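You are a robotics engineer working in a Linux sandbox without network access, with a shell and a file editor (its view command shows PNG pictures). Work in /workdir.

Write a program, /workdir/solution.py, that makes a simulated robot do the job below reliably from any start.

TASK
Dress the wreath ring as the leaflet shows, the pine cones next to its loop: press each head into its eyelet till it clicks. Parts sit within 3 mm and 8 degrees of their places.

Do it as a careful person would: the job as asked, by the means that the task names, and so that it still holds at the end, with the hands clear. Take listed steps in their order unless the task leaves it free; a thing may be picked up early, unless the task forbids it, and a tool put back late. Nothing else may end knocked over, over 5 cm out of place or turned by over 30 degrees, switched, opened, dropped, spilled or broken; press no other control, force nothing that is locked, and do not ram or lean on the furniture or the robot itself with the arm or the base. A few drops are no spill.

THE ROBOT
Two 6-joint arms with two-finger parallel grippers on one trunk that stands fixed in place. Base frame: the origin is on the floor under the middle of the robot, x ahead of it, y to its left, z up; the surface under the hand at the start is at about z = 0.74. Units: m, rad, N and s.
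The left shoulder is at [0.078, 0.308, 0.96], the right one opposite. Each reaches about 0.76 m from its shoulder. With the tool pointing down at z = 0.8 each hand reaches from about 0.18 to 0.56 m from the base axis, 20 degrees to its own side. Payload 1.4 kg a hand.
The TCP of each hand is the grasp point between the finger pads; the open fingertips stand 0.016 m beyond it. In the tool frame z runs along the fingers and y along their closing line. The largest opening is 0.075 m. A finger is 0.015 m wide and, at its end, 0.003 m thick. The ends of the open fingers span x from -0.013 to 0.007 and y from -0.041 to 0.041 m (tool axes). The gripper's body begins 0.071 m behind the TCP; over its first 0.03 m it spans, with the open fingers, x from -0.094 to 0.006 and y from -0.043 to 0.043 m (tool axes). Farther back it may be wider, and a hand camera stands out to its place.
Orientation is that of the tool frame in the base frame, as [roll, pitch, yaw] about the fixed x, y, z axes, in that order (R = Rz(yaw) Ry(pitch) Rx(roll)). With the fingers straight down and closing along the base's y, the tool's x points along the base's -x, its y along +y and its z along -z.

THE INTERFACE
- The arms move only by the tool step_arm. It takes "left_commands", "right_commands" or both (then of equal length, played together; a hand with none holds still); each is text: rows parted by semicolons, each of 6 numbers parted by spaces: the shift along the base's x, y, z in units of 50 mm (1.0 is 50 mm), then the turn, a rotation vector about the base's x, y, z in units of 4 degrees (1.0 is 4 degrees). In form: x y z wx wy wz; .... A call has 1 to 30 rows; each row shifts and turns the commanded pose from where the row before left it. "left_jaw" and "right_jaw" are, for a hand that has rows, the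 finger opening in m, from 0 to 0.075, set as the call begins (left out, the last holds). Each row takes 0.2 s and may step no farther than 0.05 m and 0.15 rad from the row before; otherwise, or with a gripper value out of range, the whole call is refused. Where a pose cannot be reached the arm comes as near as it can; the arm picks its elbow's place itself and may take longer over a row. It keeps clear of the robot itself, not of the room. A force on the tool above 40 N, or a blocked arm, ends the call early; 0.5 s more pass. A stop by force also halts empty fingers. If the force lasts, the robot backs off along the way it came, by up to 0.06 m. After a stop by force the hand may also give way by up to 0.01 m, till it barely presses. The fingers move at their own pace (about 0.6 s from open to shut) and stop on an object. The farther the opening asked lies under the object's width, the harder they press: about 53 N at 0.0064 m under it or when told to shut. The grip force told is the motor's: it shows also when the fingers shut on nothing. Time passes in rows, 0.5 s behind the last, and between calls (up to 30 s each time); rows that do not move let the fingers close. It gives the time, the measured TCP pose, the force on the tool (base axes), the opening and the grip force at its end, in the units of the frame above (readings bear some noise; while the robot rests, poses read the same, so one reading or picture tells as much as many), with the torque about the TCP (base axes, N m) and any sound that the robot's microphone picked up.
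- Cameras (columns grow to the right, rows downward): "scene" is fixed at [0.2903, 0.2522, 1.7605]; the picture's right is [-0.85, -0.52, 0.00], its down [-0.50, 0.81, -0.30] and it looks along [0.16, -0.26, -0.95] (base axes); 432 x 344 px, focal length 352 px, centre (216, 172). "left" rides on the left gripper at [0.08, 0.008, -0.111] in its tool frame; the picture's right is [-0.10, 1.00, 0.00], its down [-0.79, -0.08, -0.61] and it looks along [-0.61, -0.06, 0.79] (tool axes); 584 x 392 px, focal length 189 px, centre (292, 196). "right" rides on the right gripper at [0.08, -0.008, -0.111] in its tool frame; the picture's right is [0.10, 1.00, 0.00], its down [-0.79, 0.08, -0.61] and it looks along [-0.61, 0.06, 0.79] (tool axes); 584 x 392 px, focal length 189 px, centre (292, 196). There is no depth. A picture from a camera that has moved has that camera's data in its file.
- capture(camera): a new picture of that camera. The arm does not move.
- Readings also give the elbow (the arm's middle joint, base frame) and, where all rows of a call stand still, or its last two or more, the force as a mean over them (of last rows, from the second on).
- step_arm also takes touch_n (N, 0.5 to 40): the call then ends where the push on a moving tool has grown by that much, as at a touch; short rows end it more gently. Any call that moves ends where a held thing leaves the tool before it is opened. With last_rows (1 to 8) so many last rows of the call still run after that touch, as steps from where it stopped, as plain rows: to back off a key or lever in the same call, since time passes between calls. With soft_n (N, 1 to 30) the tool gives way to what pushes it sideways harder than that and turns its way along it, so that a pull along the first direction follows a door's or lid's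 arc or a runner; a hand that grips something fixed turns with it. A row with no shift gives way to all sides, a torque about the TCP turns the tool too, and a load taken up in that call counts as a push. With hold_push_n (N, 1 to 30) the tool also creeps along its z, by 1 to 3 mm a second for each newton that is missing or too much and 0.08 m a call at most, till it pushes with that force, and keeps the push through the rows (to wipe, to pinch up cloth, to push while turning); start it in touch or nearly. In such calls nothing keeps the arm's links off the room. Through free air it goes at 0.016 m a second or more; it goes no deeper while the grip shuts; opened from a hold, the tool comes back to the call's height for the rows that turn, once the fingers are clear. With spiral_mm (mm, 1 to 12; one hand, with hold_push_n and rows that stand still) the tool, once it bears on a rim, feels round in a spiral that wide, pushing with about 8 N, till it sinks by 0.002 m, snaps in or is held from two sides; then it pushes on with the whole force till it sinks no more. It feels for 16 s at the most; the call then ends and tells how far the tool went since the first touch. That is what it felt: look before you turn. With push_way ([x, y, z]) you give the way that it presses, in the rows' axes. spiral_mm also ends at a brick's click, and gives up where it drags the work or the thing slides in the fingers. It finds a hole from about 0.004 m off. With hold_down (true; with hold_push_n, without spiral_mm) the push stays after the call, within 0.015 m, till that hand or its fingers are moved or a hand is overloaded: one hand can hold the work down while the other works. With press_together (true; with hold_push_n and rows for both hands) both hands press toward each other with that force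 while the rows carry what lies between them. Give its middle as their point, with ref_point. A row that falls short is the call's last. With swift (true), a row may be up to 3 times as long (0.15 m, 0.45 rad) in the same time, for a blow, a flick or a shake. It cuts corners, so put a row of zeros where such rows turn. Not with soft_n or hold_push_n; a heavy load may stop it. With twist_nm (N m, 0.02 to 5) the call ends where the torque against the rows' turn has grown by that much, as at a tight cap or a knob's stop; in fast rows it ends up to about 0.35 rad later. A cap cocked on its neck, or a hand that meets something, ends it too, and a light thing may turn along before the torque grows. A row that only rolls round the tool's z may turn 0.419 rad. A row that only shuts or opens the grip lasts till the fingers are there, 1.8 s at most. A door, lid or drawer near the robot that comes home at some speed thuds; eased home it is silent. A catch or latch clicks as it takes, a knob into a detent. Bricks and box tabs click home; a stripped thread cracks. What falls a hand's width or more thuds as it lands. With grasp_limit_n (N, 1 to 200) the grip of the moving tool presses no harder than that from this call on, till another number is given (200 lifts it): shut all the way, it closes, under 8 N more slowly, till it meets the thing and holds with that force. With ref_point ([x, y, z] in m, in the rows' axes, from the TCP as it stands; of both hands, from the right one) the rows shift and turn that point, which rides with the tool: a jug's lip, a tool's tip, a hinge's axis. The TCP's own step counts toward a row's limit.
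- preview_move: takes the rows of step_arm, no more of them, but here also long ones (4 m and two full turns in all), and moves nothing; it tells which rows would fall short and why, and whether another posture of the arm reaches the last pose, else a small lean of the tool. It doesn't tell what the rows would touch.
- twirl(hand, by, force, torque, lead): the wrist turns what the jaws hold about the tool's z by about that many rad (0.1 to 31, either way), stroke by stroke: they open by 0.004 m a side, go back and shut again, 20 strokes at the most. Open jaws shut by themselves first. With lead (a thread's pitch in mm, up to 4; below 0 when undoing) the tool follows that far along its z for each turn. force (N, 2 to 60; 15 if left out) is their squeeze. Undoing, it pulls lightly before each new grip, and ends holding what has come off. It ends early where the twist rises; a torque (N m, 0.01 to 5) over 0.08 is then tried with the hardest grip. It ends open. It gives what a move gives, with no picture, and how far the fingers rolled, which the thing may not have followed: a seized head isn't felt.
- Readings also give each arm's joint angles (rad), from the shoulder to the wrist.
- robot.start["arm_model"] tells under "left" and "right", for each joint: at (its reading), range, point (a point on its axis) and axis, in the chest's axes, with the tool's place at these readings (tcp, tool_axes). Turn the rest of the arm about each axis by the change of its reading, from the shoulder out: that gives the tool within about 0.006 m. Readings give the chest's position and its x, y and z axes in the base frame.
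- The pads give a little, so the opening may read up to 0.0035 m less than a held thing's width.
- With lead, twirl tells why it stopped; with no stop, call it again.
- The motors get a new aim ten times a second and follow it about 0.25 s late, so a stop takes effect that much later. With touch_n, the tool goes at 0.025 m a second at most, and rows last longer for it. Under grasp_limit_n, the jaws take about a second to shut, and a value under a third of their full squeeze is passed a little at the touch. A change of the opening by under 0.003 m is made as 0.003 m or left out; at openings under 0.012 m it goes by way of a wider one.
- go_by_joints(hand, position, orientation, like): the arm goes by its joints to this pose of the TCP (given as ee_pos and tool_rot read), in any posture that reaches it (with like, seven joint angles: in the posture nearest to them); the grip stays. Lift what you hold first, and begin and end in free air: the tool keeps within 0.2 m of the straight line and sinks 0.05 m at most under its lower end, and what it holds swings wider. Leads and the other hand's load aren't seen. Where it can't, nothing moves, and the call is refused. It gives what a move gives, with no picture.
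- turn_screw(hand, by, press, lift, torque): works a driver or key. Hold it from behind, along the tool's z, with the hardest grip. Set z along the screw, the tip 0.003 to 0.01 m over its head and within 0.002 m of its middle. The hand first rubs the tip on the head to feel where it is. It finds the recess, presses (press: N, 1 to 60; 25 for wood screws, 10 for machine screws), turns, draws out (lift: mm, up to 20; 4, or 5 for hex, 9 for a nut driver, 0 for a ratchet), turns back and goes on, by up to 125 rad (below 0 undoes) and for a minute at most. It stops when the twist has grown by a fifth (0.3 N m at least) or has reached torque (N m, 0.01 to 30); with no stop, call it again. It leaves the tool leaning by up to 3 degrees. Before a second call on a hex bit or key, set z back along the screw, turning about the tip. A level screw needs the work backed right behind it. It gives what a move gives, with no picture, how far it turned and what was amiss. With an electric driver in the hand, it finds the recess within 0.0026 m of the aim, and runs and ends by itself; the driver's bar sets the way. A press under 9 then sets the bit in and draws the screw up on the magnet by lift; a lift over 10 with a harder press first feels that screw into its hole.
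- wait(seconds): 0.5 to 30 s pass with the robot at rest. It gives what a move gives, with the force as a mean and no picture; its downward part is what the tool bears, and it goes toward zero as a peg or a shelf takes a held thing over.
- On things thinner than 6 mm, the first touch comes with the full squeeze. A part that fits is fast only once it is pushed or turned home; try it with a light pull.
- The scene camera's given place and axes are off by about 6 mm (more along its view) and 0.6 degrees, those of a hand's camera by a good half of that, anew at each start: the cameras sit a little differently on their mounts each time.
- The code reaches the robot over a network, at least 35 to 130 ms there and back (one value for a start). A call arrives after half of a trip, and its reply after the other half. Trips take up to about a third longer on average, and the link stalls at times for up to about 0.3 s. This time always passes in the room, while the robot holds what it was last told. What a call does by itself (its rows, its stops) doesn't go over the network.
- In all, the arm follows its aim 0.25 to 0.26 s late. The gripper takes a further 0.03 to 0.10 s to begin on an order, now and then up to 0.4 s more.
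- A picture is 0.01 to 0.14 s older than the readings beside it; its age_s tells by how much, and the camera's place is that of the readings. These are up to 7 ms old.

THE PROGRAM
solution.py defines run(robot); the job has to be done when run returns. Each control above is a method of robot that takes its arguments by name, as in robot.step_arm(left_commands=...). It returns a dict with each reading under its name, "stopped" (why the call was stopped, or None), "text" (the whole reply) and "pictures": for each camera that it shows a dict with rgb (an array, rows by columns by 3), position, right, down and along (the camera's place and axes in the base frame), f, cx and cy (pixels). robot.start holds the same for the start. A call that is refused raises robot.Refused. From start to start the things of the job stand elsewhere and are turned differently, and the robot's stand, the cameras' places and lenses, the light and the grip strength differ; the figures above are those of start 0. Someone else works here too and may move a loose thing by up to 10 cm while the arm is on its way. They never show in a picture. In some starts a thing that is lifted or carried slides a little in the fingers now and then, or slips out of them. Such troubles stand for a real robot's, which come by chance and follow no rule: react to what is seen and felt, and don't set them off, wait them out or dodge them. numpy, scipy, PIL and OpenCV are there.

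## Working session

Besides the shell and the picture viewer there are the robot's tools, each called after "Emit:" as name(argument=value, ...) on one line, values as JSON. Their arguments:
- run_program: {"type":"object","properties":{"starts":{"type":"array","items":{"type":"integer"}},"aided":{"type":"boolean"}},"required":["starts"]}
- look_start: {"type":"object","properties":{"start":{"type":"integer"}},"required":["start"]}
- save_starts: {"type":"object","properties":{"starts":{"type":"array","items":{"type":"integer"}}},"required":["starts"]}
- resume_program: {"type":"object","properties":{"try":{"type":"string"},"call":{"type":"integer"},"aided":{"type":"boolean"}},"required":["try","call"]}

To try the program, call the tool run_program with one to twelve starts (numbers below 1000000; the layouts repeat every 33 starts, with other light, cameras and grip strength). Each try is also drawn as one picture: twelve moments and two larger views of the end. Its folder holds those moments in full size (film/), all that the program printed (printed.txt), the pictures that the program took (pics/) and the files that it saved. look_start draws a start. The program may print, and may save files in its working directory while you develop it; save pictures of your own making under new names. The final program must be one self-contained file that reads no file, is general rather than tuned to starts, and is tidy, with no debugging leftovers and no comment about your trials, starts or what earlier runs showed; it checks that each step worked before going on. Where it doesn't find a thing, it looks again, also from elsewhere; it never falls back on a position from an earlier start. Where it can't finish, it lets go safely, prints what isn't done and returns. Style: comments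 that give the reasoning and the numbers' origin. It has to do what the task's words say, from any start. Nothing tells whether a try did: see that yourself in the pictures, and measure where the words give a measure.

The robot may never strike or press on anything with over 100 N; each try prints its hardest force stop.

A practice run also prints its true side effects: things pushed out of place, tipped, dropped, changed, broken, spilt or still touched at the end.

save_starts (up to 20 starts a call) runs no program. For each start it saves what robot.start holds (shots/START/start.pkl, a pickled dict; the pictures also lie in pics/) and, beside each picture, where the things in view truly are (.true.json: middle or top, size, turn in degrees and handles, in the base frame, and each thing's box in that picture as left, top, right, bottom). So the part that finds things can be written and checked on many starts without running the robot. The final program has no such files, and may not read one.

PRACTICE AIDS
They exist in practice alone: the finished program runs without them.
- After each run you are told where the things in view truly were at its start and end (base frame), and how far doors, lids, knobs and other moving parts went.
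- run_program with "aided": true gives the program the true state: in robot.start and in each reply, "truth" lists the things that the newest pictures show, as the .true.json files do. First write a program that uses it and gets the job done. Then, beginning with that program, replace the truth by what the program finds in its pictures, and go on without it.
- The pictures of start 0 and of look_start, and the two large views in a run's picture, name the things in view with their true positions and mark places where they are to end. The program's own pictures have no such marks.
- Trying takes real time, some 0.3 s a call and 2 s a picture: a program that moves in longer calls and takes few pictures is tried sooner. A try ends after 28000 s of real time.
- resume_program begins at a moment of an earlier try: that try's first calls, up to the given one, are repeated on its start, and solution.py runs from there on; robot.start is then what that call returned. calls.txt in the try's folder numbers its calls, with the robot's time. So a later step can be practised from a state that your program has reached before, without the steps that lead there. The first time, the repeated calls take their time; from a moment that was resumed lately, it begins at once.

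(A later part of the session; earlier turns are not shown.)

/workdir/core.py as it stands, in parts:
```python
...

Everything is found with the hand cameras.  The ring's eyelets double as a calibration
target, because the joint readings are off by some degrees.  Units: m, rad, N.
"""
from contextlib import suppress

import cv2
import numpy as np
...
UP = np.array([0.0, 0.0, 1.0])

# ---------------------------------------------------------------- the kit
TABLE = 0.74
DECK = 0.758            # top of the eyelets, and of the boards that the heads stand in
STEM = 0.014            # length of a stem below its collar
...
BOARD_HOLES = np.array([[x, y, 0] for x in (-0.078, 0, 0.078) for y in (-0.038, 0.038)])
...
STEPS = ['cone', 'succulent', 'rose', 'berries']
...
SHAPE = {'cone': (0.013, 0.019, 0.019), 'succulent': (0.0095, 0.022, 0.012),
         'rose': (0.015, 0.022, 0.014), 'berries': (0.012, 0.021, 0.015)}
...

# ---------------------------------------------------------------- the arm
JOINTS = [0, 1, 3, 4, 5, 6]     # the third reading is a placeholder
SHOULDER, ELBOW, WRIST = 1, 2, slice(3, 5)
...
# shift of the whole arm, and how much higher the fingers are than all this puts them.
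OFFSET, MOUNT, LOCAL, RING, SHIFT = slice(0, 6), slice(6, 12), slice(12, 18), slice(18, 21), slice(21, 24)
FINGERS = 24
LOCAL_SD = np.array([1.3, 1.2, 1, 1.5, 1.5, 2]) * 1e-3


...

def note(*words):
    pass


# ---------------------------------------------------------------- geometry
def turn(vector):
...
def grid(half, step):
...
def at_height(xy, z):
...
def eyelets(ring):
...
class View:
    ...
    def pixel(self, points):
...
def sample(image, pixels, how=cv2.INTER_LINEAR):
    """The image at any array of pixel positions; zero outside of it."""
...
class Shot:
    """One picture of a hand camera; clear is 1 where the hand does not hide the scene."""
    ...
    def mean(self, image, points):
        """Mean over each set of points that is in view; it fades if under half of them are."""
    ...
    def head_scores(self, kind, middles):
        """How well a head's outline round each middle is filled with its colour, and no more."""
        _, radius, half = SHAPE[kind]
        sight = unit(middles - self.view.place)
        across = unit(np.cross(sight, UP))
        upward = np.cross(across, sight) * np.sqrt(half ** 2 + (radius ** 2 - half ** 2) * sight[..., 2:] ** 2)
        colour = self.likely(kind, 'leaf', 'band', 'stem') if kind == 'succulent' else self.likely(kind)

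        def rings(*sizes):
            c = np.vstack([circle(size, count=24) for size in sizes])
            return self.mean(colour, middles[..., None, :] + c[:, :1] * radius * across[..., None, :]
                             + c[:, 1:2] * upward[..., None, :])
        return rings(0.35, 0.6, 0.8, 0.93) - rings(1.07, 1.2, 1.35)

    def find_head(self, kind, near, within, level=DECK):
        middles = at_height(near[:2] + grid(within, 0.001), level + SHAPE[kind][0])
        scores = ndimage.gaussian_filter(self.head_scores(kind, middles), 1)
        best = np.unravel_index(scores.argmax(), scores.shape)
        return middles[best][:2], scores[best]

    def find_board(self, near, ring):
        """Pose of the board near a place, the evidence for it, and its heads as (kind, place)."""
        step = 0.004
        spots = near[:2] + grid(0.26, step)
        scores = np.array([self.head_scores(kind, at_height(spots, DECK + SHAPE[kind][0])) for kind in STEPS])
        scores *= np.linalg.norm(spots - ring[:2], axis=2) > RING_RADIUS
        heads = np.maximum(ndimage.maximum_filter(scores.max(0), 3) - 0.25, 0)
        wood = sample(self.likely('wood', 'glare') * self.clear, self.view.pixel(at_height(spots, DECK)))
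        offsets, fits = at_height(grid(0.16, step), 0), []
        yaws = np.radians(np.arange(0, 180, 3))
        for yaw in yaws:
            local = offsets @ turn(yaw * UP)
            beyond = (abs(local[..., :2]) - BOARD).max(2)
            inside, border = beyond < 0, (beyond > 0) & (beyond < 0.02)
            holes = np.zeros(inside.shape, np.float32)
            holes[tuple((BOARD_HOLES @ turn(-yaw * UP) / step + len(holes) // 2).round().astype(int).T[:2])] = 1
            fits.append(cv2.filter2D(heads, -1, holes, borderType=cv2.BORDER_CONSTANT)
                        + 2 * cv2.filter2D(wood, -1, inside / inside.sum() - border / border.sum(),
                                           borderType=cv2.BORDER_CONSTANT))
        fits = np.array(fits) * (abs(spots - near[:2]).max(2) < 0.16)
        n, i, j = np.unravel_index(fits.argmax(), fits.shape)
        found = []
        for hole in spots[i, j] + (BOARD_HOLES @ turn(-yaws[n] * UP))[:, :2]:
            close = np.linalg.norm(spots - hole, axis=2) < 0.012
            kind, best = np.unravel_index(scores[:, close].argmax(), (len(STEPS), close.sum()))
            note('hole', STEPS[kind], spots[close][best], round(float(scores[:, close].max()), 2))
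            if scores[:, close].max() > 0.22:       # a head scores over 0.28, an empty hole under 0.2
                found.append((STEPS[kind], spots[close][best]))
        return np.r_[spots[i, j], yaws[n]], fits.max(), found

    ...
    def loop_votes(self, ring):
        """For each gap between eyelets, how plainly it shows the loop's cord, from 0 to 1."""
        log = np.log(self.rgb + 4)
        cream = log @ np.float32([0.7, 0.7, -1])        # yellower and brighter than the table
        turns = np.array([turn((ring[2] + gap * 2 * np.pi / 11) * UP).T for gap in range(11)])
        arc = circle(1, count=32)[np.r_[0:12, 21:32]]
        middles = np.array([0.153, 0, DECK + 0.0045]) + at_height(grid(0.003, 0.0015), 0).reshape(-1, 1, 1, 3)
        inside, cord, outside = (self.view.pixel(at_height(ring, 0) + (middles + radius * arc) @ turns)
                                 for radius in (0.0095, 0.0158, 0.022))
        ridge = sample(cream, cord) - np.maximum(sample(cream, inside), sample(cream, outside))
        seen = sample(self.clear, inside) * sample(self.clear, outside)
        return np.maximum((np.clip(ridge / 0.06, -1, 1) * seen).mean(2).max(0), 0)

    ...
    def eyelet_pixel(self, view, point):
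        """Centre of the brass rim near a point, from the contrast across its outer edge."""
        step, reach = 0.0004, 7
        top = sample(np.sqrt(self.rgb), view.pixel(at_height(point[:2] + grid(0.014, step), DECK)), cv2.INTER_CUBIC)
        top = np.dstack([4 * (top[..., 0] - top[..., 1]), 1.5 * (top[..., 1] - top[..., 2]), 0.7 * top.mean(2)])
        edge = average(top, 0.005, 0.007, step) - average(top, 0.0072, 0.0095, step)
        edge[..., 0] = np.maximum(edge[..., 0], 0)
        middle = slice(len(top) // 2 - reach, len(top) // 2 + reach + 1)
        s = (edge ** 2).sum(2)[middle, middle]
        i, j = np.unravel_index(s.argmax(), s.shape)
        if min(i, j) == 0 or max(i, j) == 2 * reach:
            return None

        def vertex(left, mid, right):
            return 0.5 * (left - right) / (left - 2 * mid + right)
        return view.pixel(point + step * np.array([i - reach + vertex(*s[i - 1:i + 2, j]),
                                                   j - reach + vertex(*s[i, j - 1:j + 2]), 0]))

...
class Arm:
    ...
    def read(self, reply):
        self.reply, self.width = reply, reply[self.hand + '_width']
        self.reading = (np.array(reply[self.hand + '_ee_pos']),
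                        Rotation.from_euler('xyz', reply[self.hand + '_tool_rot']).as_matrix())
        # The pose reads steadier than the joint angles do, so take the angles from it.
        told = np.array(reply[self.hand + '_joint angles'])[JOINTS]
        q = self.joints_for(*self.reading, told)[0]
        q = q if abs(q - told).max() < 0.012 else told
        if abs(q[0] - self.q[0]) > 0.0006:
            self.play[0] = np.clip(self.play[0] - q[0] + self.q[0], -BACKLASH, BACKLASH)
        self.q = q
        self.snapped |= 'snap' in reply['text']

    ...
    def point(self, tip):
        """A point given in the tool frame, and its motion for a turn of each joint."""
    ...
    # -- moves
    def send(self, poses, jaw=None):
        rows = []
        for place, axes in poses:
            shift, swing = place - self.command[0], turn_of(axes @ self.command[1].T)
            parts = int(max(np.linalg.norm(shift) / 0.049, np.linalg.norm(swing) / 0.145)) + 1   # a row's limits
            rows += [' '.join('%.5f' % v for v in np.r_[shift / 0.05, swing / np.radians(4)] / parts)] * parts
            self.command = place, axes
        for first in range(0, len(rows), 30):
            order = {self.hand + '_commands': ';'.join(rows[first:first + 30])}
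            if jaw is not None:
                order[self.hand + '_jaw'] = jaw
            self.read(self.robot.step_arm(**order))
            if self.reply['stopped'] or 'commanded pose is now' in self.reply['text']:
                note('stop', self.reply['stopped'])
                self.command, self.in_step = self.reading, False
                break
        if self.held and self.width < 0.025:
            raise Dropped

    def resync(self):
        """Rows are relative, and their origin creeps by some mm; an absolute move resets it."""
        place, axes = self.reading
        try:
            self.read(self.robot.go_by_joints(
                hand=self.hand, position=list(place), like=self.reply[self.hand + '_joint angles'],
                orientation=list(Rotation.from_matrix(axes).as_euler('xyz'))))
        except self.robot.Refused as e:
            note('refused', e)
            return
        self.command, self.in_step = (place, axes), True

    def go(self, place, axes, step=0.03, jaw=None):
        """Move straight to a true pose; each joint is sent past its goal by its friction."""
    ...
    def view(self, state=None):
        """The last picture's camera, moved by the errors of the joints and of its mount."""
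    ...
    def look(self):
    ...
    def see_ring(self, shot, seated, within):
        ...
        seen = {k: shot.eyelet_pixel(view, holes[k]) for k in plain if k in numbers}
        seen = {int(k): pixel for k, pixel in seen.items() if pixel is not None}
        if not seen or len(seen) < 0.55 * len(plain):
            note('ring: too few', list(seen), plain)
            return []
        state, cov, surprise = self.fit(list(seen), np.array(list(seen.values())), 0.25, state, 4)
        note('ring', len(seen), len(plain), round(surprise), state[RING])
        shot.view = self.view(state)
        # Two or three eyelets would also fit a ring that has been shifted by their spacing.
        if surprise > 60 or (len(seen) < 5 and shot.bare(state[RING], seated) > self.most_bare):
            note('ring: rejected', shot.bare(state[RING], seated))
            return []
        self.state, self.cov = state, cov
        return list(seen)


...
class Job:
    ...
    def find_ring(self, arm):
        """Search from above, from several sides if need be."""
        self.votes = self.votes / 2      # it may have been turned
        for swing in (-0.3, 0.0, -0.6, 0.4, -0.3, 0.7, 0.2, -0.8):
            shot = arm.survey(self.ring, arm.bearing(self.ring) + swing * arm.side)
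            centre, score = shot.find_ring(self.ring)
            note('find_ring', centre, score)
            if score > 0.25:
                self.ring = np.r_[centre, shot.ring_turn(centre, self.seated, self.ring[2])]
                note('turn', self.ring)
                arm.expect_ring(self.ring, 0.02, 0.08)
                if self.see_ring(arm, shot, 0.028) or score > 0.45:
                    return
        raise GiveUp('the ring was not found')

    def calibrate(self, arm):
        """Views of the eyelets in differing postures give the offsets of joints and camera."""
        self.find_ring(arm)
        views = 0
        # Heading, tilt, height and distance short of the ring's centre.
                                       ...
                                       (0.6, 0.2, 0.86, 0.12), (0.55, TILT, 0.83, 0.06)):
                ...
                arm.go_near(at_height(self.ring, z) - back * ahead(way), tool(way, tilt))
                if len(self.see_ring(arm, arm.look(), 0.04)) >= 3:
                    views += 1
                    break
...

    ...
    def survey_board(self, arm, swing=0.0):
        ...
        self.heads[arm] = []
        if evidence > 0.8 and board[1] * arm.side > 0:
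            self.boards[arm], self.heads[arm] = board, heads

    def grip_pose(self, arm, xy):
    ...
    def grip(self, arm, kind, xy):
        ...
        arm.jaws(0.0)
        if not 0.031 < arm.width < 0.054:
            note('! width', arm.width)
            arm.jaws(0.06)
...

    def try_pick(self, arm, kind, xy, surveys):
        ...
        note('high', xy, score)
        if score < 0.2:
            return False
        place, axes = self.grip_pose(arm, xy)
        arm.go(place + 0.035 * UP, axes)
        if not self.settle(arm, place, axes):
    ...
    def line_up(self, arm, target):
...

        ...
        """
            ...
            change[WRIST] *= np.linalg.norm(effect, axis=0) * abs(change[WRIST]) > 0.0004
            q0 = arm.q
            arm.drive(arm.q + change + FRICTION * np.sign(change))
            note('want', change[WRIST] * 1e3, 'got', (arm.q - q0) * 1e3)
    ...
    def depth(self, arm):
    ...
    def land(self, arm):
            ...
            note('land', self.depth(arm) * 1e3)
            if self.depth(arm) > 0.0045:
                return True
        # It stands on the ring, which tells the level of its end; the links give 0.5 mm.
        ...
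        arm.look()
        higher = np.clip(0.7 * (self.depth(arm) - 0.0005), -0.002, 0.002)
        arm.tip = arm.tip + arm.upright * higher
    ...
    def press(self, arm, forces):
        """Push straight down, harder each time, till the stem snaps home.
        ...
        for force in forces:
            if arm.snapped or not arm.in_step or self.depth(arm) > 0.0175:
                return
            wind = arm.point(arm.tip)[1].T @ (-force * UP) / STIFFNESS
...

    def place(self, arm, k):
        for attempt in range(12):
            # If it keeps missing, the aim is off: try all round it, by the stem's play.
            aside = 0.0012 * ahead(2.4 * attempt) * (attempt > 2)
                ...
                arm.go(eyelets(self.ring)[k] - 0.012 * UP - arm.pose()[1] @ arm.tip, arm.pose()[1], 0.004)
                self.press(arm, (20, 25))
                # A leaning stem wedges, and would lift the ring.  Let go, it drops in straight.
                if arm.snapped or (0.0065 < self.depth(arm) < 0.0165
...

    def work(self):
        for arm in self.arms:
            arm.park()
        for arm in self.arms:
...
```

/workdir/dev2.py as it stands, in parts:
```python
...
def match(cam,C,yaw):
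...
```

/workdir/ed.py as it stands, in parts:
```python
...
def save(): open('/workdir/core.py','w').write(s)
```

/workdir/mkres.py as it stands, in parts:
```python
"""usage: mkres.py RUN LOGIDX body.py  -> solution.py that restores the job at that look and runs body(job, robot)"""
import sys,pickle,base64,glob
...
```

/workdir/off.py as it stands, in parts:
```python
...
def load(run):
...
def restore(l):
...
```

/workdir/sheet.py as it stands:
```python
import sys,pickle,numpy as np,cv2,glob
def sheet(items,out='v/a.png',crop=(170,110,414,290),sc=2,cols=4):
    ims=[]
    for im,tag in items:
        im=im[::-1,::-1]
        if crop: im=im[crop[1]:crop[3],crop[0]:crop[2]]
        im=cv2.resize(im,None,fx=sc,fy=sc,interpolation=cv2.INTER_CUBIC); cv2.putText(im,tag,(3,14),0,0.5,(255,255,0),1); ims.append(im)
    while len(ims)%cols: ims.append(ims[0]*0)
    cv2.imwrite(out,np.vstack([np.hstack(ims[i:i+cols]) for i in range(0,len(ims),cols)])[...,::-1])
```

View /workdir/runs/040_start108/film.png

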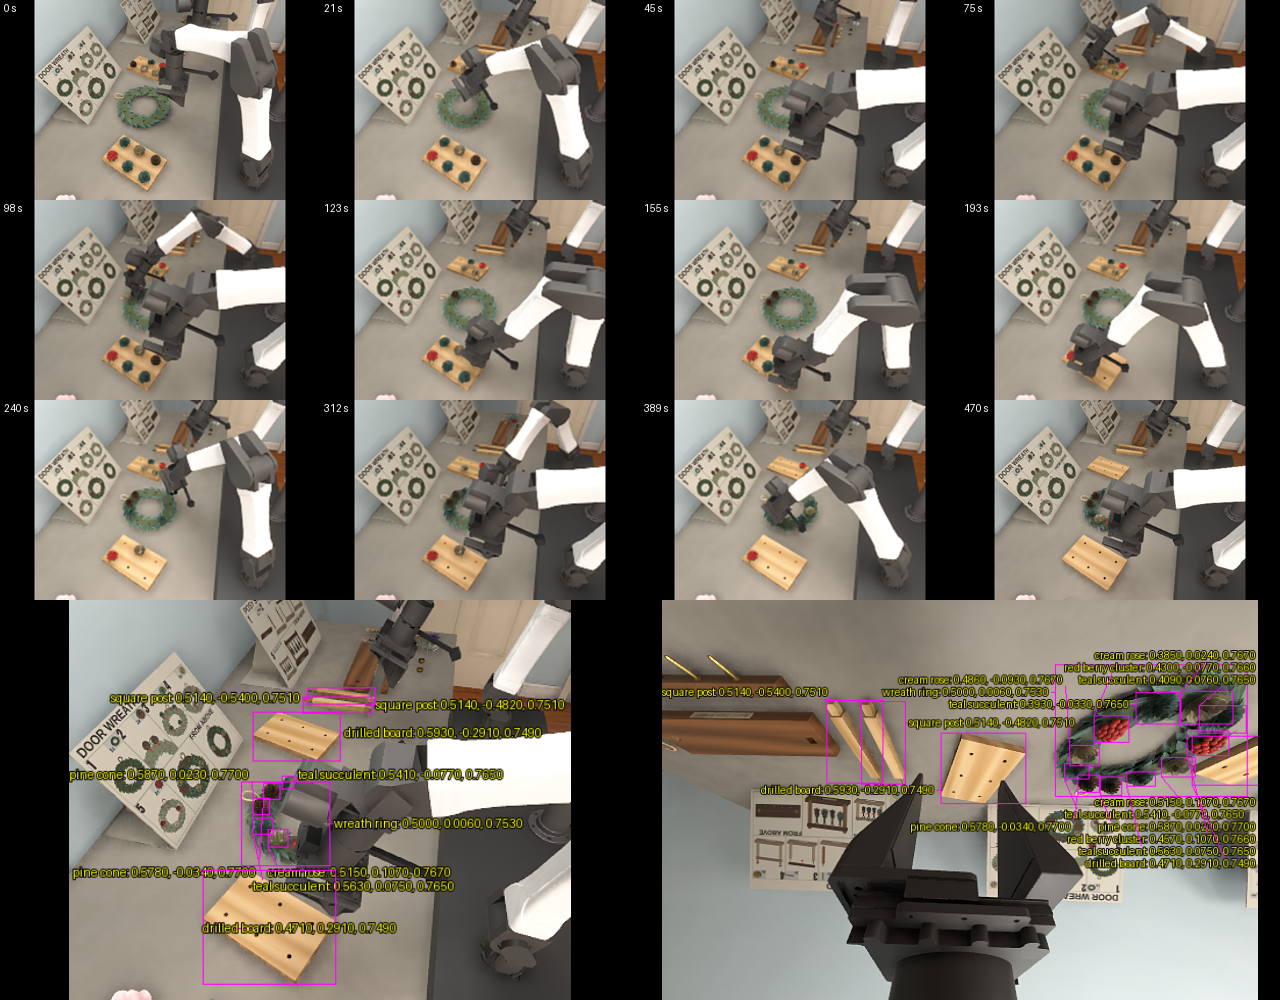

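```bash
cd /workdir && grep -n -B6 -A3 "stop stopped" runs/040_start111/notes.txt runs/038_start84/notes.txt | cut -c1-200; for s in 104 107 109 112; do echo == $s; awk '/TASK left 6/{f=1} f&&/HEARD/{exit} f' runs/040_start$s/notes.txt | grep -v "settle\|high\| at \|feel\|felt" | cut -c1-150; done
```

```text
runs/040_start111/notes.txt-191-326.9 #51 settle [-3.3 -0.7 -2.5]
runs/040_start111/notes.txt-192-327.6 #51 settle [ 3.2 -0.3  2.3]
runs/040_start111/notes.txt-193-328.4 #51 settle [-4.  -0.6 -1.4]
runs/040_start111/notes.txt-194-329.3 #52 at [-6.1 -1.5  0. ] 0.4055 [3.2 1.5 2. ]
runs/040_start111/notes.txt-195-330.7 #52 feel -0.1688 -8.4
runs/040_start111/notes.txt-196-330.7 #52 felt 0.2387 0.3816
runs/040_start111/notes.txt:197:332.6 #52 stop stopped in row 1 (right hand): the force on the tool passed its limit at 40 N (the readings are from after the stop); the commanded pose is now the measu
runs/040_start111/notes.txt-198-337.5 #53 hole berries [ 0.404 -0.342] 0.81
runs/040_start111/notes.txt-199-337.5 #53 hole rose [ 0.364 -0.278] 0.61
runs/040_start111/notes.txt-200-337.5 #53 hole rose [ 0.464 -0.31 ] 0.01
--
runs/038_start84/notes.txt-225-376.8 #61 want [-11.6   5.2] got [  0.3  -1.6   3.5 -12.8   8.3   0.1]
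runs/038_start84/notes.txt-226-377.6 #61 want [-3.2 -2.4] got [ 0.5 -0.2  0.3 -3.1 -2.7  0.4]
runs/038_start84/notes.txt-227-377.6 #61 aim 2 [ 0.1996 -0.2681] 13.0
runs/038_start84/notes.txt-228-378.9 #61 land 3.6
runs/038_start84/notes.txt-229-380.1 #61 land 9.9
runs/038_start84/notes.txt-230-382.3 #61 HEARD ['heard: snap']
runs/038_start84/notes.txt:231:382.3 #61 stop stopped in row 5 (right hand): the force on the tool passed its limit at 40 N (the readings are from after the stop); the commanded pose is now the measur
runs/038_start84/notes.txt-232-382.3 #61 press 20 True 13.8
runs/038_start84/notes.txt-233-389.6 #61 TASK left 2 rose
runs/038_start84/notes.txt-234-392.4 #62 high [0.486 0.23 ] 0.5781
== 104
202.1 #35 TASK left 6 succulent
213.6 #37 grip 0.0478 [-1.7  0.2  1. ]
219.0 #38 stem succulent [289.2 158.6] 0.76 [-1.4 -0.2 -0. ] 0.0478
221.6 #39 ring 6 6 3 [ 0.4998 -0.0269  0.0266]
223.2 #40 ring 2 2 2 [ 0.4995 -0.0273  0.0256]
224.4 #40 want [-19.1   4.6] got [ -0.3  -0.6   3.5 -25.9   3.    0.1]
224.4 #40 aim 1 [-0.242   0.5068] 9.4
225.6 #40 land -1.2
226.8 #40 land -1.2
230.9 #42 stem succulent [289.1 158.6] 0.75 [ 2.2 -0.3 -0. ] 0.0478
233.5 #43 ring 6 6 4 [ 0.4997 -0.0265  0.0255]
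235.1 #44 ring 2 2 1 [ 0.4995 -0.0267  0.0249]
236.4 #44 want [-27.5  -3.2] got [  1.4  -1.2   1.4 -27.5  -7.5   0.5]
237.2 #44 want [-0.  8.] got [ 0.8  1.3 -2.3  3.2 10.5  0.7]
237.2 #44 aim 2 [ 0.2419 -0.3074] 13.0
238.4 #44 land 5.7
241.9 #44 press 20 False 11.4
== 107
269.4 #44 TASK left 6 succulent
281.4 #46 grip 0.0479 [-3.5 -0.8 -0.6]
281.4 #46 ! regrasp 0.0479 [-3.5 -0.8 -0.6]
287.5 #46 grip 0.0479 [-2.5  0.7 -0.6]
292.4 #47 stem succulent [288.  152.6] 0.85 [-2.8 -0.8 -0. ] 0.0479
295.1 #48 ring 5 5 4 [0.4915 0.015  0.0412]
296.9 #49 ring 1 1 1 [0.4914 0.0147 0.0412]
298.2 #49 want [-29.9  -3.8] got [ -0.5  -0.6  -0.1 -22.7  -4.2   1.1]
299.0 #49 want [-6.9 -0. ] got [-0.7 -0.  -1.8 -6.   2.4 -1.7]
299.8 #49 want [ 0.  -3.4] got [-0.2  0.1  1.  -1.4 -3.9  1.5]
299.8 #49 aim 3 [-0.1863  0.322 ] 12.4
301.1 #49 land 0.0168
302.3 #49 land 0.7198
306.5 #51 stem succulent [287.9 152.5] 0.86 [ 0.6203  0.1039 -0.0024] 0.0479
309.2 #52 ring 5 5 3 [0.4912 0.0146 0.0398]
311.0 #53 ring 2 2 0 [0.4912 0.0146 0.0397]
312.3 #53 want [-18.9  -9.1] got [ -1.5  -0.3  -0.3 -10.2 -13.1  -0. ]
313.1 #53 want [-8.2  4. ] got [ -1.9   0.1   1.  -11.9   2.7  -0.4]
313.1 #53 aim 2 [-0.2296  0.5478] 12.9
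314.3 #53 land 6.1
318.0 #53 press 20 False 11.0
== 109
228.2 #37 TASK left 6 succulent
239.8 #39 grip 0.0472 [-2.1 -0.6  1. ]
244.7 #40 stem succulent [285.2 152.6] 0.84 [-2.6  0.4 -0. ] 0.0468
247.2 #41 ring 6 6 4 [ 0.4938 -0.0002 -0.008 ]
248.7 #42 ring 1 1 2 [ 0.4936 -0.0006 -0.0082]
250.0 #42 want [-26.2  -4.7] got [ -1.5  -2.2   2.3 -28.   -8.3  -0.9]
250.8 #42 want [-0.   3.2] got [-0.5 -0.  -0.7  7.7  7.8 -0.5]
251.6 #42 want [-7.7 -6. ] got [ 1.4  0.   1.  -5.  -7.8  0.4]
252.3 #42 want [-4.1  0. ] got [-1.4  0.6 -1.5  0.9  0.7 -0.3]
253.1 #42 want [-3.  0.] got [-0.8 -0.  -0.4  0.5  0.7  0.9]
253.8 #42 want [-2.9  0. ] got [-1.5  0.1 -0.7  0.5  1.1 -1.2]
253.8 #42 aim 6 [ 0.2536 -0.4987] 10.4
255.0 #42 land -1.4
256.3 #42 land -1.1
260.3 #44 stem succulent [285.1 152.6] 0.86 [ 1.3 -0.3 -0. ] 0.0468
262.8 #45 ring 6 6 3 [ 0.4938 -0.0002 -0.0085]
264.3 #46 ring 2 2 4 [ 0.4935 -0.0007 -0.01  ]
265.4 #46 want [-20.7  -6.1] got [ -1.    1.    1.6 -15.6 -10.7  -0.7]
266.1 #46 want [-7.1  4.4] got [-1.1  0.1  0.5 -2.6  4.3 -0.8]
266.9 #46 want [-5.1 -0. ] got [ 0.5  0.1 -0.4 -4.8  0.3  0.5]
266.9 #46 aim 3 [0.1229 0.179 ] 12.2
268.1 #46 land 4.7
== 112
254.3 #43 TASK left 6 succulent
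265.7 #45 grip 0.0464 [-0.5  1.1  1.4]
271.0 #46 stem succulent [292.9 150.9] 0.86 [-2.  -0.1  0. ] 0.0464
273.4 #47 ring 4 4 4 [ 0.4802 -0.0016  0.1066]
275.0 #48 ring 2 2 2 [ 0.48   -0.0018  0.1065]
276.1 #48 want [-17.4   5.1] got [  0.8   0.1  -0.4 -15.2   7.   -1. ]
276.1 #48 aim 1 [-0.0837 -0.5282] 10.7
277.3 #48 land -0.6336
278.4 #48 land -0.2296
282.4 #50 stem succulent [292.9 150.8] 0.87 [ 0.753  -0.2414 -0.0017] 0.0464
284.8 #51 ring 4 4 3 [ 0.4805 -0.0014  0.1068]
286.4 #52 ring 1 1 4 [ 0.4802 -0.0021  0.1069]
287.5 #52 want [-23.3 -10.1] got [ -1.7  -0.3   0.2 -14.5 -10.4  -1.3]
288.3 #52 want [-8.9  0. ] got [-1.   1.  -0.4 -0.5  1.6  0.8]
289.1 #52 want [-7.9 -0. ] got [ -1.2  -0.6  -0.6 -14.   -0.5  -0.1]
289.9 #52 want [ 7.1 -0. ] got [-1.4 -1.3  2.1  7.1 -1.4 -0.7]
290.6 #52 want [-2.9 -0. ] got [ 1.   1.1 -1.  -0.3 -1.4  0.8]
290.6 #52 aim 5 [ 0.3644 -0.0608] 10.2
291.8 #52 land 6.1
295.3 #52 press 20 False 9.7
```

```bash
cd /workdir && cat > moves.py <<'E'
import glob,re,numpy as np
for d in sorted(glob.glob('runs/03[3-9]*')+glob.glob('runs/04*')):
    last=None;towed=False;task=None;out=[];hand=None
    try: L=open(d+'/notes.txt').read().split('\n')
    except: continue
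    for l in L:
        m=re.match(r'\s*([\d.]+) (#-?\d+) (.*)',l)
        if not m: continue
        t=m.group(3).replace('[',' ').replace(']',' ').split()
        if t[0]=='TASK': task=' '.join(t[1:3])
        if t[0]=='towed': towed=True
        if t[0]=='ring' and t[1].isdigit():
            r=np.array(t[4:7],float)
            if last is not None and not towed and np.linalg.norm(r[:2]-last[:2])>0.025: out.append('t%s %s %s->%s'%(m.group(1),task,last.round(3),r.round(3)))
            last=r;towed=False
    if out: print(d[5:],out)
E
python3 moves.py
```

```text
036_start67 ['t23.0 None [ 0.528 -0.006 -0.027]->[ 0.475  0.061 -0.023]']
036_start69 ['t21.6 None [0.527 0.008 0.058]->[0.454 0.014 0.061]']
038_start88 ['t20.6 None [ 0.544  0.02  -0.018]->[ 0.496  0.003 -0.039]']
```

```bash
cd /workdir && awk '/TASK left 0/{f=1} f&&/HEARD/{exit} f' runs/040_start106/notes.txt | grep -v "votes\|want" | cut -c1-170; for s in 036_start67 036_start69 038_start88; do echo == $s; grep -v "votes\|hole" runs/$s/notes.txt | sed -n 6,16p | cut -c1-150; done
```

```text
 72.2 #15 TASK left 0 cone
 76.7 #16 high [0.478 0.294] 0.512
 79.6 #16 settle [-0.6  0.2 -2.7]
 80.4 #17 at [-4. -2.  0.] 0.4529 [ 0.0828  0.7179 -0.11  ]
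 82.0 #17 feel -1.6 -8.0
 82.0 #17 felt -1.6 1.0
 85.5 #17 grip 0.0396 [-0.4  0.1 -2.5]
 90.9 #18 stem cone [287.5 163.9] 0.68 [5.  0.2 0. ] 0.0396
 94.1 #19 ring 6 6 0 [ 0.4974 -0.0058  0.0544]
 95.8 #20 ring 5 5 1 [ 0.4976 -0.0059  0.055 ]
 97.4 #20 aim 1 [-0.0873  0.5412] 12.3
 98.7 #20 land 6.0
== 036_start67
 15.6 #3 ring 11 11 7 [ 0.5281 -0.0058 -0.0276]
 17.9 #4 ring 7 7 3 [ 0.5277 -0.0057 -0.0267]
 19.7 #5 ring: no match
 23.0 #6 find_ring [0.4757 0.0623] 1.0
 23.0 #6 turn [ 0.4757  0.0623 -0.0267]
 23.0 #6 ring 9 9 0 [ 0.4752  0.0606 -0.0227]
 26.1 #7 ring 11 11 3 [ 0.4743  0.0598 -0.0207]
 29.7 #8 head list [0.544 0.302 0.   ] 3.4 ['cone', 'succulent', 'rose', 'succulent', 'succulent', 'berries']
 36.2 #9 find_ring [0.4863 0.0678] 0.9
 36.2 #9 turn [ 0.4863  0.0678 -0.0731]
 36.2 #9 ring 11 11 2 [ 0.4766  0.0541 -0.0755]
== 036_start69
 14.6 #3 ring 11 11 7 [0.5272 0.0085 0.0571]
 16.9 #4 ring 7 7 2 [0.5269 0.0085 0.058 ]
 18.6 #5 ring: no match
 21.6 #6 find_ring [0.4549 0.0125] 0.9
 21.6 #6 turn [0.4549 0.0125 0.058 ]
 21.6 #6 ring 11 11 0 [0.4538 0.0137 0.0609]
 24.5 #7 ring 9 9 4 [0.4535 0.013  0.0629]
 28.0 #8 head list [0.6 0.3 3.1] 2.8 ['berries', 'succulent', 'succulent', 'rose', 'succulent', 'cone']
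 34.1 #9 find_ring [0.4615 0.029 ] 0.9
 34.1 #9 turn [0.4615 0.029  0.0629]
 34.1 #9 ring 8 11 1 [0.4615 0.0189 0.0825]
== 038_start88
 13.9 #3 ring 11 11 11 [ 0.5446  0.0195 -0.017 ]
 16.1 #4 ring 7 7 4 [ 0.5441  0.0195 -0.0184]
 17.8 #5 ring: no match
 20.6 #6 find_ring [0.4961 0.0035] 0.8646
 20.6 #6 turn [ 0.4961  0.0035 -0.0358]
 20.6 #6 ring 10 11 0 [ 0.4959  0.0032 -0.0392]
 23.9 #7 ring 9 9 8 [ 0.4963  0.0019 -0.039 ]
 27.4 #8 head list [0.52  0.258 0.   ] 3.7 ['cone', 'succulent', 'rose', 'succulent', 'succulent', 'berries']
 33.0 #9 find_ring [ 0.4923 -0.0061] 0.9
 33.0 #9 turn [ 0.4923 -0.0061 -0.1088]
 33.0 #9 ring 9 11 1 [ 0.5011 -0.     -0.0998]
```

```bash
cd /workdir && awk '/TASK left 0/{f=1} f&&/TASK right/{exit} f' runs/040_start106/notes.txt | grep -v "votes\|want" | sed -n 12,45p | cut -c1-170; grep -c . runs/040_start106/calls.txt
```

```text
 98.7 #20 land 6.0
102.5 #20 HEARD ['heard: snap']
102.5 #20 press 20 True 13.0
106.9 #20 tow [ 0.4976 -0.0059  0.055 ] [-0.015 -0.005]
109.0 #21 find_ring [ 0.4976 -0.0059] 0.9
109.0 #21 turn [ 0.4976 -0.0059  0.055 ]
109.0 #21 ring 9 10 2 [ 0.4964 -0.0041  0.0552]
115.7 #21 hook [-0.0021  0.0012 -0.0016] [-1.9, 0.4, 0.0]
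118.2 #21 towed [ 0.4252 -0.0285  0.7555] [2.8, 0.5, 0.9]
123.7 #22 find_ring [ 0.4814 -0.0131] 0.8932
123.7 #22 turn [ 0.4814 -0.0131  0.0727]
123.7 #22 ring 10 10 0 [ 0.4844 -0.0091  0.0715]
415
```

```bash
cd /workdir && cp core.py core_v4.py && cat > final.py <<'E'
import re,ast
s=open('core.py').read()
def rep(a,b):
    global s
    assert s.count(a)==1,(s.count(a),a)
    s=s.replace(a,b)
rep('def note(*words):\n    pass\n\n\n','')
rep('            q0 = arm.q\n','')
rep('except self.robot.Refused as e:','except self.robot.Refused:')
rep("        arm.look()\n        higher =","        higher =")
s=re.sub(r'(?m)^ *note\(.*\)\n','',s)
assert 'note' not in s
ast.parse(s)
open('solution.py','w').write(s)
E
python3 final.py && wc -l solution.py && python3 -m pyflakes solution.py 2>&1 | head; python3 - <<'E'
import ast,re
src=open('/workdir/solution.py').read()
t=ast.parse(src)
# names stored but never loaded, per function; methods and constants never used
for f in ast.walk(t):
    if isinstance(f,ast.FunctionDef):
        st={n.id for n in ast.walk(f) if isinstance(n,ast.Name) and isinstance(n.ctx,ast.Store)}|{a.arg for a in f.args.args}
        ld={n.id for n in ast.walk(f) if isinstance(n,ast.Name) and isinstance(n.ctx,ast.Load)}
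        if st-ld-{'_','self'}: print(f.name,'unused',st-ld-{'_','self'})
        if len(re.findall(r'\b'+f.name+r'\b',src))<2: print('never called',f.name)
for n in t.body:
    if isinstance(n,ast.Assign):
        for x in ast.walk(n.targets[0]):
            if isinstance(x,ast.Name) and len(re.findall(r'\b'+x.id+r'\b',src))<2: print('const unused',x.id)
at={n.attr for n in ast.walk(t) if isinstance(n,ast.Attribute) and isinstance(n.ctx,ast.Store)}
al={n.attr for n in ast.walk(t) if isinstance(n,ast.Attribute) and isinstance(n.ctx,ast.Load)}
print('attrs never read',at-al)
print('longest',max(len(l) for l in src.split('\n')), sum(len(l)>110 for l in src.split('\n')))
E
grep -n "open(\|pickle\|truth\|print(" solution.py
```

```text
1172 solution.py
python3.13: No module named pyflakes
never called run
attrs never read set()
longest 116 5
1129:                print('A head has slipped out of the %s hand.' % arm.hand)
1162:        print('Stopped:', trouble)
1172:    print('Not pressed in: ' + ', '.join(missing) if missing else 'All eleven heads have snapped in.')
```

```bash
cd /workdir && python3 - <<'E'
from PIL import Image
import glob
ims=[]
for s in (104,106,108,110,112,115):
    f=sorted(glob.glob(f'runs/040_start{s}/film/*'))
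    im=Image.open(f[0]).convert('RGB'); w,h=im.size
    ims.append(im.crop((0,int(h*0.1),int(w*0.42),int(h*0.68))).resize((400,440),Image.LANCZOS))
print(w,h,[x.split('/')[-1] for x in f])
S=Image.new('RGB',(1200,880))
for i,im in enumerate(ims): S.paste(im,(400*(i%3),440*(i//3)))
S.save('v/leaflets.png')
E
```

```text
640 400 ['00_0s.png', '01_25s.png', '02_52s.png', '03_84s.png', '04_108s.png', '05_136s.png', '06_171s.png', '07_212s.png', '08_264s.png', '09_366s.png', '10_453s.png', '11_532s.png']
```

View /workdir/v/leaflets.png

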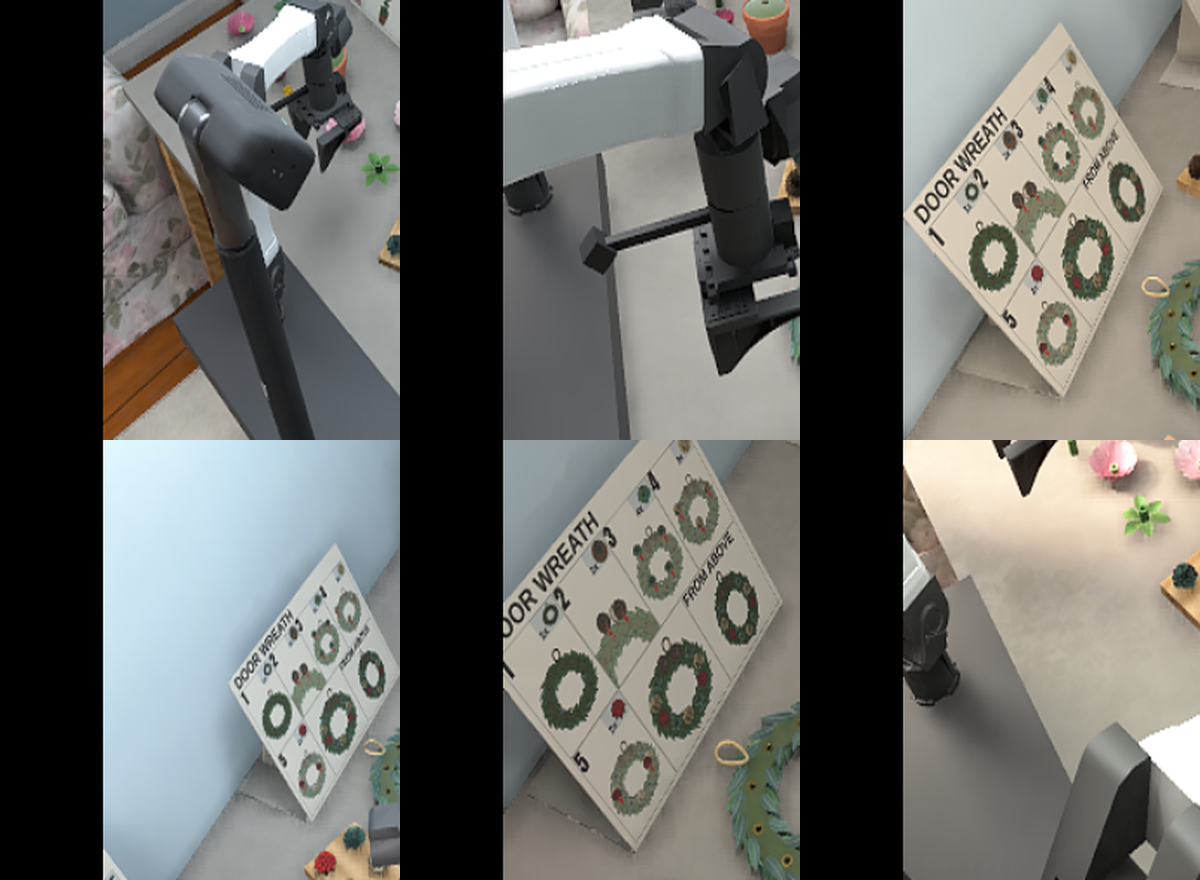

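```bash
cd /workdir && cat ed.py && python3 - <<'E'
from ed import *
rep('''Everything is found with the hand cameras.  The ring's eyelets double as a calibration
target, because the joint readings are off by some degrees.  Units: m, rad, N.
''','''Everything is found with the hand cameras.  The ring's eyelets double as a calibration
target, because the joint readings are off by some degrees.  Each arm serves the board on
its side: it grips a head, measures the stem's end, lowers it softly into the eyelet, and
presses till the snap is heard.  A ring that lies too far off is drawn nearer first.
Units: m, rad, N.
''')
rep('''# ---------------------------------------------------------------- the kit
''','''# ---------------------------------------------------------------- the kit, as measured
''')
rep('''# ---------------------------------------------------------------- the arm
''','''# ---------------------------------------------------------------- the arm, as measured
''')
rep('''LOCAL_SD = np.array([1.3, 1.2, 1, 1.5, 1.5, 2]) * 1e-3
''','''LOCAL_SD = np.array([1.3, 1.2, 1, 1.5, 1.5, 2]) * 1e-3     # spread of the varying offsets, rad
''')
rep('''OFFSET, MOUNT, LOCAL, RING, SHIFT = slice(0, 6), slice(6, 12), slice(12, 18), slice(18, 21), slice(21, 24)
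FINGERS = 24
''','''OFFSET, MOUNT, LOCAL = slice(0, 6), slice(6, 12), slice(12, 18)
RING, SHIFT, FINGERS = slice(18, 21), slice(21, 24), 24
''')
rep('''        upward = np.cross(across, sight) * np.sqrt(half ** 2 + (radius ** 2 - half ** 2) * sight[..., 2:] ** 2)
''','''        upward = np.cross(across, sight) * np.sqrt(half**2 + (radius**2 - half**2) * sight[..., 2:] ** 2)
''')
rep('''        scores = np.array([self.head_scores(kind, at_height(spots, DECK + SHAPE[kind][0])) for kind in STEPS])
''','''        scores = np.array([self.head_scores(k, at_height(spots, DECK + SHAPE[k][0])) for k in STEPS])
''')
rep('''            holes[tuple((BOARD_HOLES @ turn(-yaw * UP) / step + len(holes) // 2).round().astype(int).T[:2])] = 1
''','''            cells = (BOARD_HOLES @ turn(-yaw * UP) / step + len(holes) // 2).round().astype(int)
            holes[cells[:, 0], cells[:, 1]] = 1
''')
rep('''        top = sample(np.sqrt(self.rgb), view.pixel(at_height(point[:2] + grid(0.014, step), DECK)), cv2.INTER_CUBIC)
        top = np.dstack([4 * (top[..., 0] - top[..., 1]), 1.5 * (top[..., 1] - top[..., 2]), 0.7 * top.mean(2)])
''','''        pixels = view.pixel(at_height(point[:2] + grid(0.014, step), DECK))
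        r, g, b = np.moveaxis(sample(np.sqrt(self.rgb), pixels, cv2.INTER_CUBIC), 2, 0)
        top = np.dstack([4 * (r - g), 1.5 * (g - b), 0.7 * (r + g + b) / 3])     # brass is redder than green
''')
rep('''        """Centre of the brass rim near a point, from the contrast across its outer edge."""''',
    '''        """Centre of the brass rim near a point, from the contrast across its edge (7 mm out)."""''')
rep('''        middles = np.array([0.153, 0, DECK + 0.0045]) + at_height(grid(0.003, 0.0015), 0).reshape(-1, 1, 1, 3)
''','''        # The cord is a circle of 15.8 mm radius, 153 mm out from the ring's centre.
        middles = at_height([0.153, 0] + grid(0.003, 0.0015), DECK + 0.0045).reshape(-1, 1, 1, 3)
''')
rep('''    def find_head(self, kind, near, within, level=DECK):
        middles = at_height(near[:2] + grid(within, 0.001), level + SHAPE[kind][0])
''','''    def find_head(self, kind, near, within):
        middles = at_height(near[:2] + grid(within, 0.001), DECK + SHAPE[kind][0])
''')
rep('''        self.q = q
        self.snapped |=''','''        self.q = q
        self.snapped |=''')
rep('''        if abs(q[0] - self.q[0]) > 0.0006:
''','''        if abs(q[0] - self.q[0]) > 0.0006:      # more than noise: the arm trails its motor by the play
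''')
rep('''    def send(self, poses, jaw=None):
        rows = []
''','''    def send(self, poses, jaw=None):
        """Command poses as rows (units: 50 mm, 4 degrees); after a stop, in_step is False."""
        rows = []
''')
rep('''        if self.held and self.width < 0.025:
''','''        if self.held and self.width < 0.025:      # the narrowest head is 0.038 wide
''')
rep('''            if score > 0.25:
                self.ring = np.r_[centre''','''            if score > 0.25:      # in full view the ring scores about 0.9
                self.ring = np.r_[centre''')
rep('''        if evidence > 0.8 and board[1] * arm.side > 0:
''','''        # The wood gives up to 2, and each head about 0.4 more.
        if evidence > 0.8 and board[1] * arm.side > 0:
''')
rep('''        if not 0.031 < arm.width < 0.054:
''','''        if not 0.031 < arm.width < 0.054:      # heads read 0.039 to 0.048
''')
rep('''        if score < 0.2:
            return False
        place, axes = self.grip_pose(arm, xy)
        arm.go(place + 0.035''','''        if score < 0.2:      # as for an empty hole
            return False
        place, axes = self.grip_pose(arm, xy)
        arm.go(place + 0.035''')
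rep('''            if self.depth(arm) > 0.0045:
''','''            if self.depth(arm) > 0.0045:      # on the rim it reads within 3 mm of the deck
''')
rep('''            if arm.snapped or not arm.in_step or self.depth(arm) > 0.0175:
''','''            # Well past the stem's length, the head is sliding in the fingers or there is no eyelet.
            if arm.snapped or not arm.in_step or self.depth(arm) > STEM + 0.0035:
''')
rep('''                self.press(arm, (20, 25))
''','''                self.press(arm, (20, 25))      # enough for the snap, and well under the 40 N stop
''')
rep('''        if surprise > 60 or (len(seen) < 5''','''        if surprise > 60 or (len(seen) < 5''')
rep('''        # Two or three eyelets would also fit a ring that has been shifted by their spacing.
''','''        # The surprise is a chi-square, under 20 for a true match.  Two or three eyelets would
        # also fit a ring that has been shifted by their spacing, so check the band too.
''')
rep('''    def place(self, arm, k):
''','''    def place(self, arm, k):
        """Set the held head into eyelet k, press it home and let go."""
''')
rep('''    def work(self):
''','''    def work(self):
        """Calibrate both arms, list the heads, then follow the leaflet."""
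''')
save()
E
python3 final.py && wc -l solution.py && awk 'length>110' solution.py; grep -n "find_head(" core.py | cut -c1-140
python3 - <<'E'
# the tidied functions must give what the tested ones gave
import sys; sys.path.insert(0,'/workdir')
import importlib.util,numpy as np
from off import *
def mod(p,n):
    sp=importlib.util.spec_from_file_location(n,p); m=importlib.util.module_from_spec(sp); sp.loader.exec_module(m); return m
old,new=mod('/workdir/core_v4.py','o'),mod('/workdir/solution.py','n')
L=load('040_start110')
for i in (1,3,6,13):
    a,shot=restore(L[i]); ring=L[i]['ring']; R=[]
    for m in (old,new):
        s=m.Shot(shot.rgb,shot.view,shot.clear.copy(),shot.grey)
        px=[s.eyelet_pixel(s.view,h) for h in m.eyelets(ring)]
        r=[np.array([p if p is not None else [0,0] for p in px]).ravel(),s.loop_votes(ring)]
        if i in(6,13):
            b,ev,h=s.find_board(L[i]['job']['boards'][a.hand],ring); r+=[b,[ev,len(h)],s.find_head(h[0][0],h[0][1],0.02)[0]]
        R.append(np.concatenate(r))
    print(i,abs(R[0]-R[1]).max(),(R[0]!=0).sum())
E
```

```text
s=open('/workdir/core.py').read()
def rep(a,b):
    global s
    assert s.count(a)==1,(s.count(a),a)
    s=s.replace(a,b)
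def between(a,b,new):
    global s
    i=s.index(a); j=s.index(b,i) if b else len(s); s=s[:i]+new+s[j:]
def save(): open('/workdir/core.py','w').write(s)
1184 solution.py
            parts = int(max(np.linalg.norm(shift) / 0.049, np.linalg.norm(swing) / 0.145)) + 1   # a row's limits
257:    def find_head(self, kind, near, within):
932:        xy, score = arm.look().find_head(kind, xy, 0.025)
942:        seen, score = arm.look().find_head(kind, xy, 0.025)
1 0.0 6
3 6.877440483776809e-07 17
6 0.0 8
13 0.0 9
```

```bash
cd /workdir && python3 - <<'E'
import glob,re,numpy as np
S=[];W=[]
for f in glob.glob('runs/039*/notes.txt')+glob.glob('runs/040*/notes.txt'):
    for l in open(f):
        m=re.search(r'#\d+ ring (\d+) (\d+) (\d+) ',l)
        if m: S.append(int(m.group(3)))
        m=re.search(r'#\d+ grip ([\d.]+)',l)
        if m: W.append(float(m.group(1)))
print(np.percentile(S,[50,95,99,100]),min(W),max(W))
from ed import *
rep('''            parts = int(max(np.linalg.norm(shift) / 0.049, np.linalg.norm(swing) / 0.145)) + 1   # a row's limits
''','''            # A row may step 0.05 m and 0.15 rad at most.
            parts = int(max(np.linalg.norm(shift) / 0.049, np.linalg.norm(swing) / 0.145)) + 1
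''')
rep('The wood gives up to 2, and each head about 0.4 more.','The wood gives about 1, and each head about 0.4 more.')
rep('under 20 for a true match.  Two or three eyelets would\n        # also','mostly under 20 for a true match.  Two or three eyelets\n        # would also')
save()
E
python3 final.py && python3 -m py_compile solution.py && grep -n -i "note\|trial\|start [0-9]\|debug\|earlier\|todo" solution.py; grep -n -A2 "chi-square" solution.py; md5sum solution.py
```

```text
[ 1.    7.05 12.61 18.  ] 0.0395 0.048
750:        # The surprise is a chi-square, mostly under 20 for a true match.  Two or three eyelets
751-        # would also fit a ring that has been shifted by their spacing, so check the band too.
752-        if surprise > 60 or (len(seen) < 5 and shot.bare(state[RING], seated) > self.most_bare):
1b9c5a04cbc9b9898f71289dee73bded  solution.py
```

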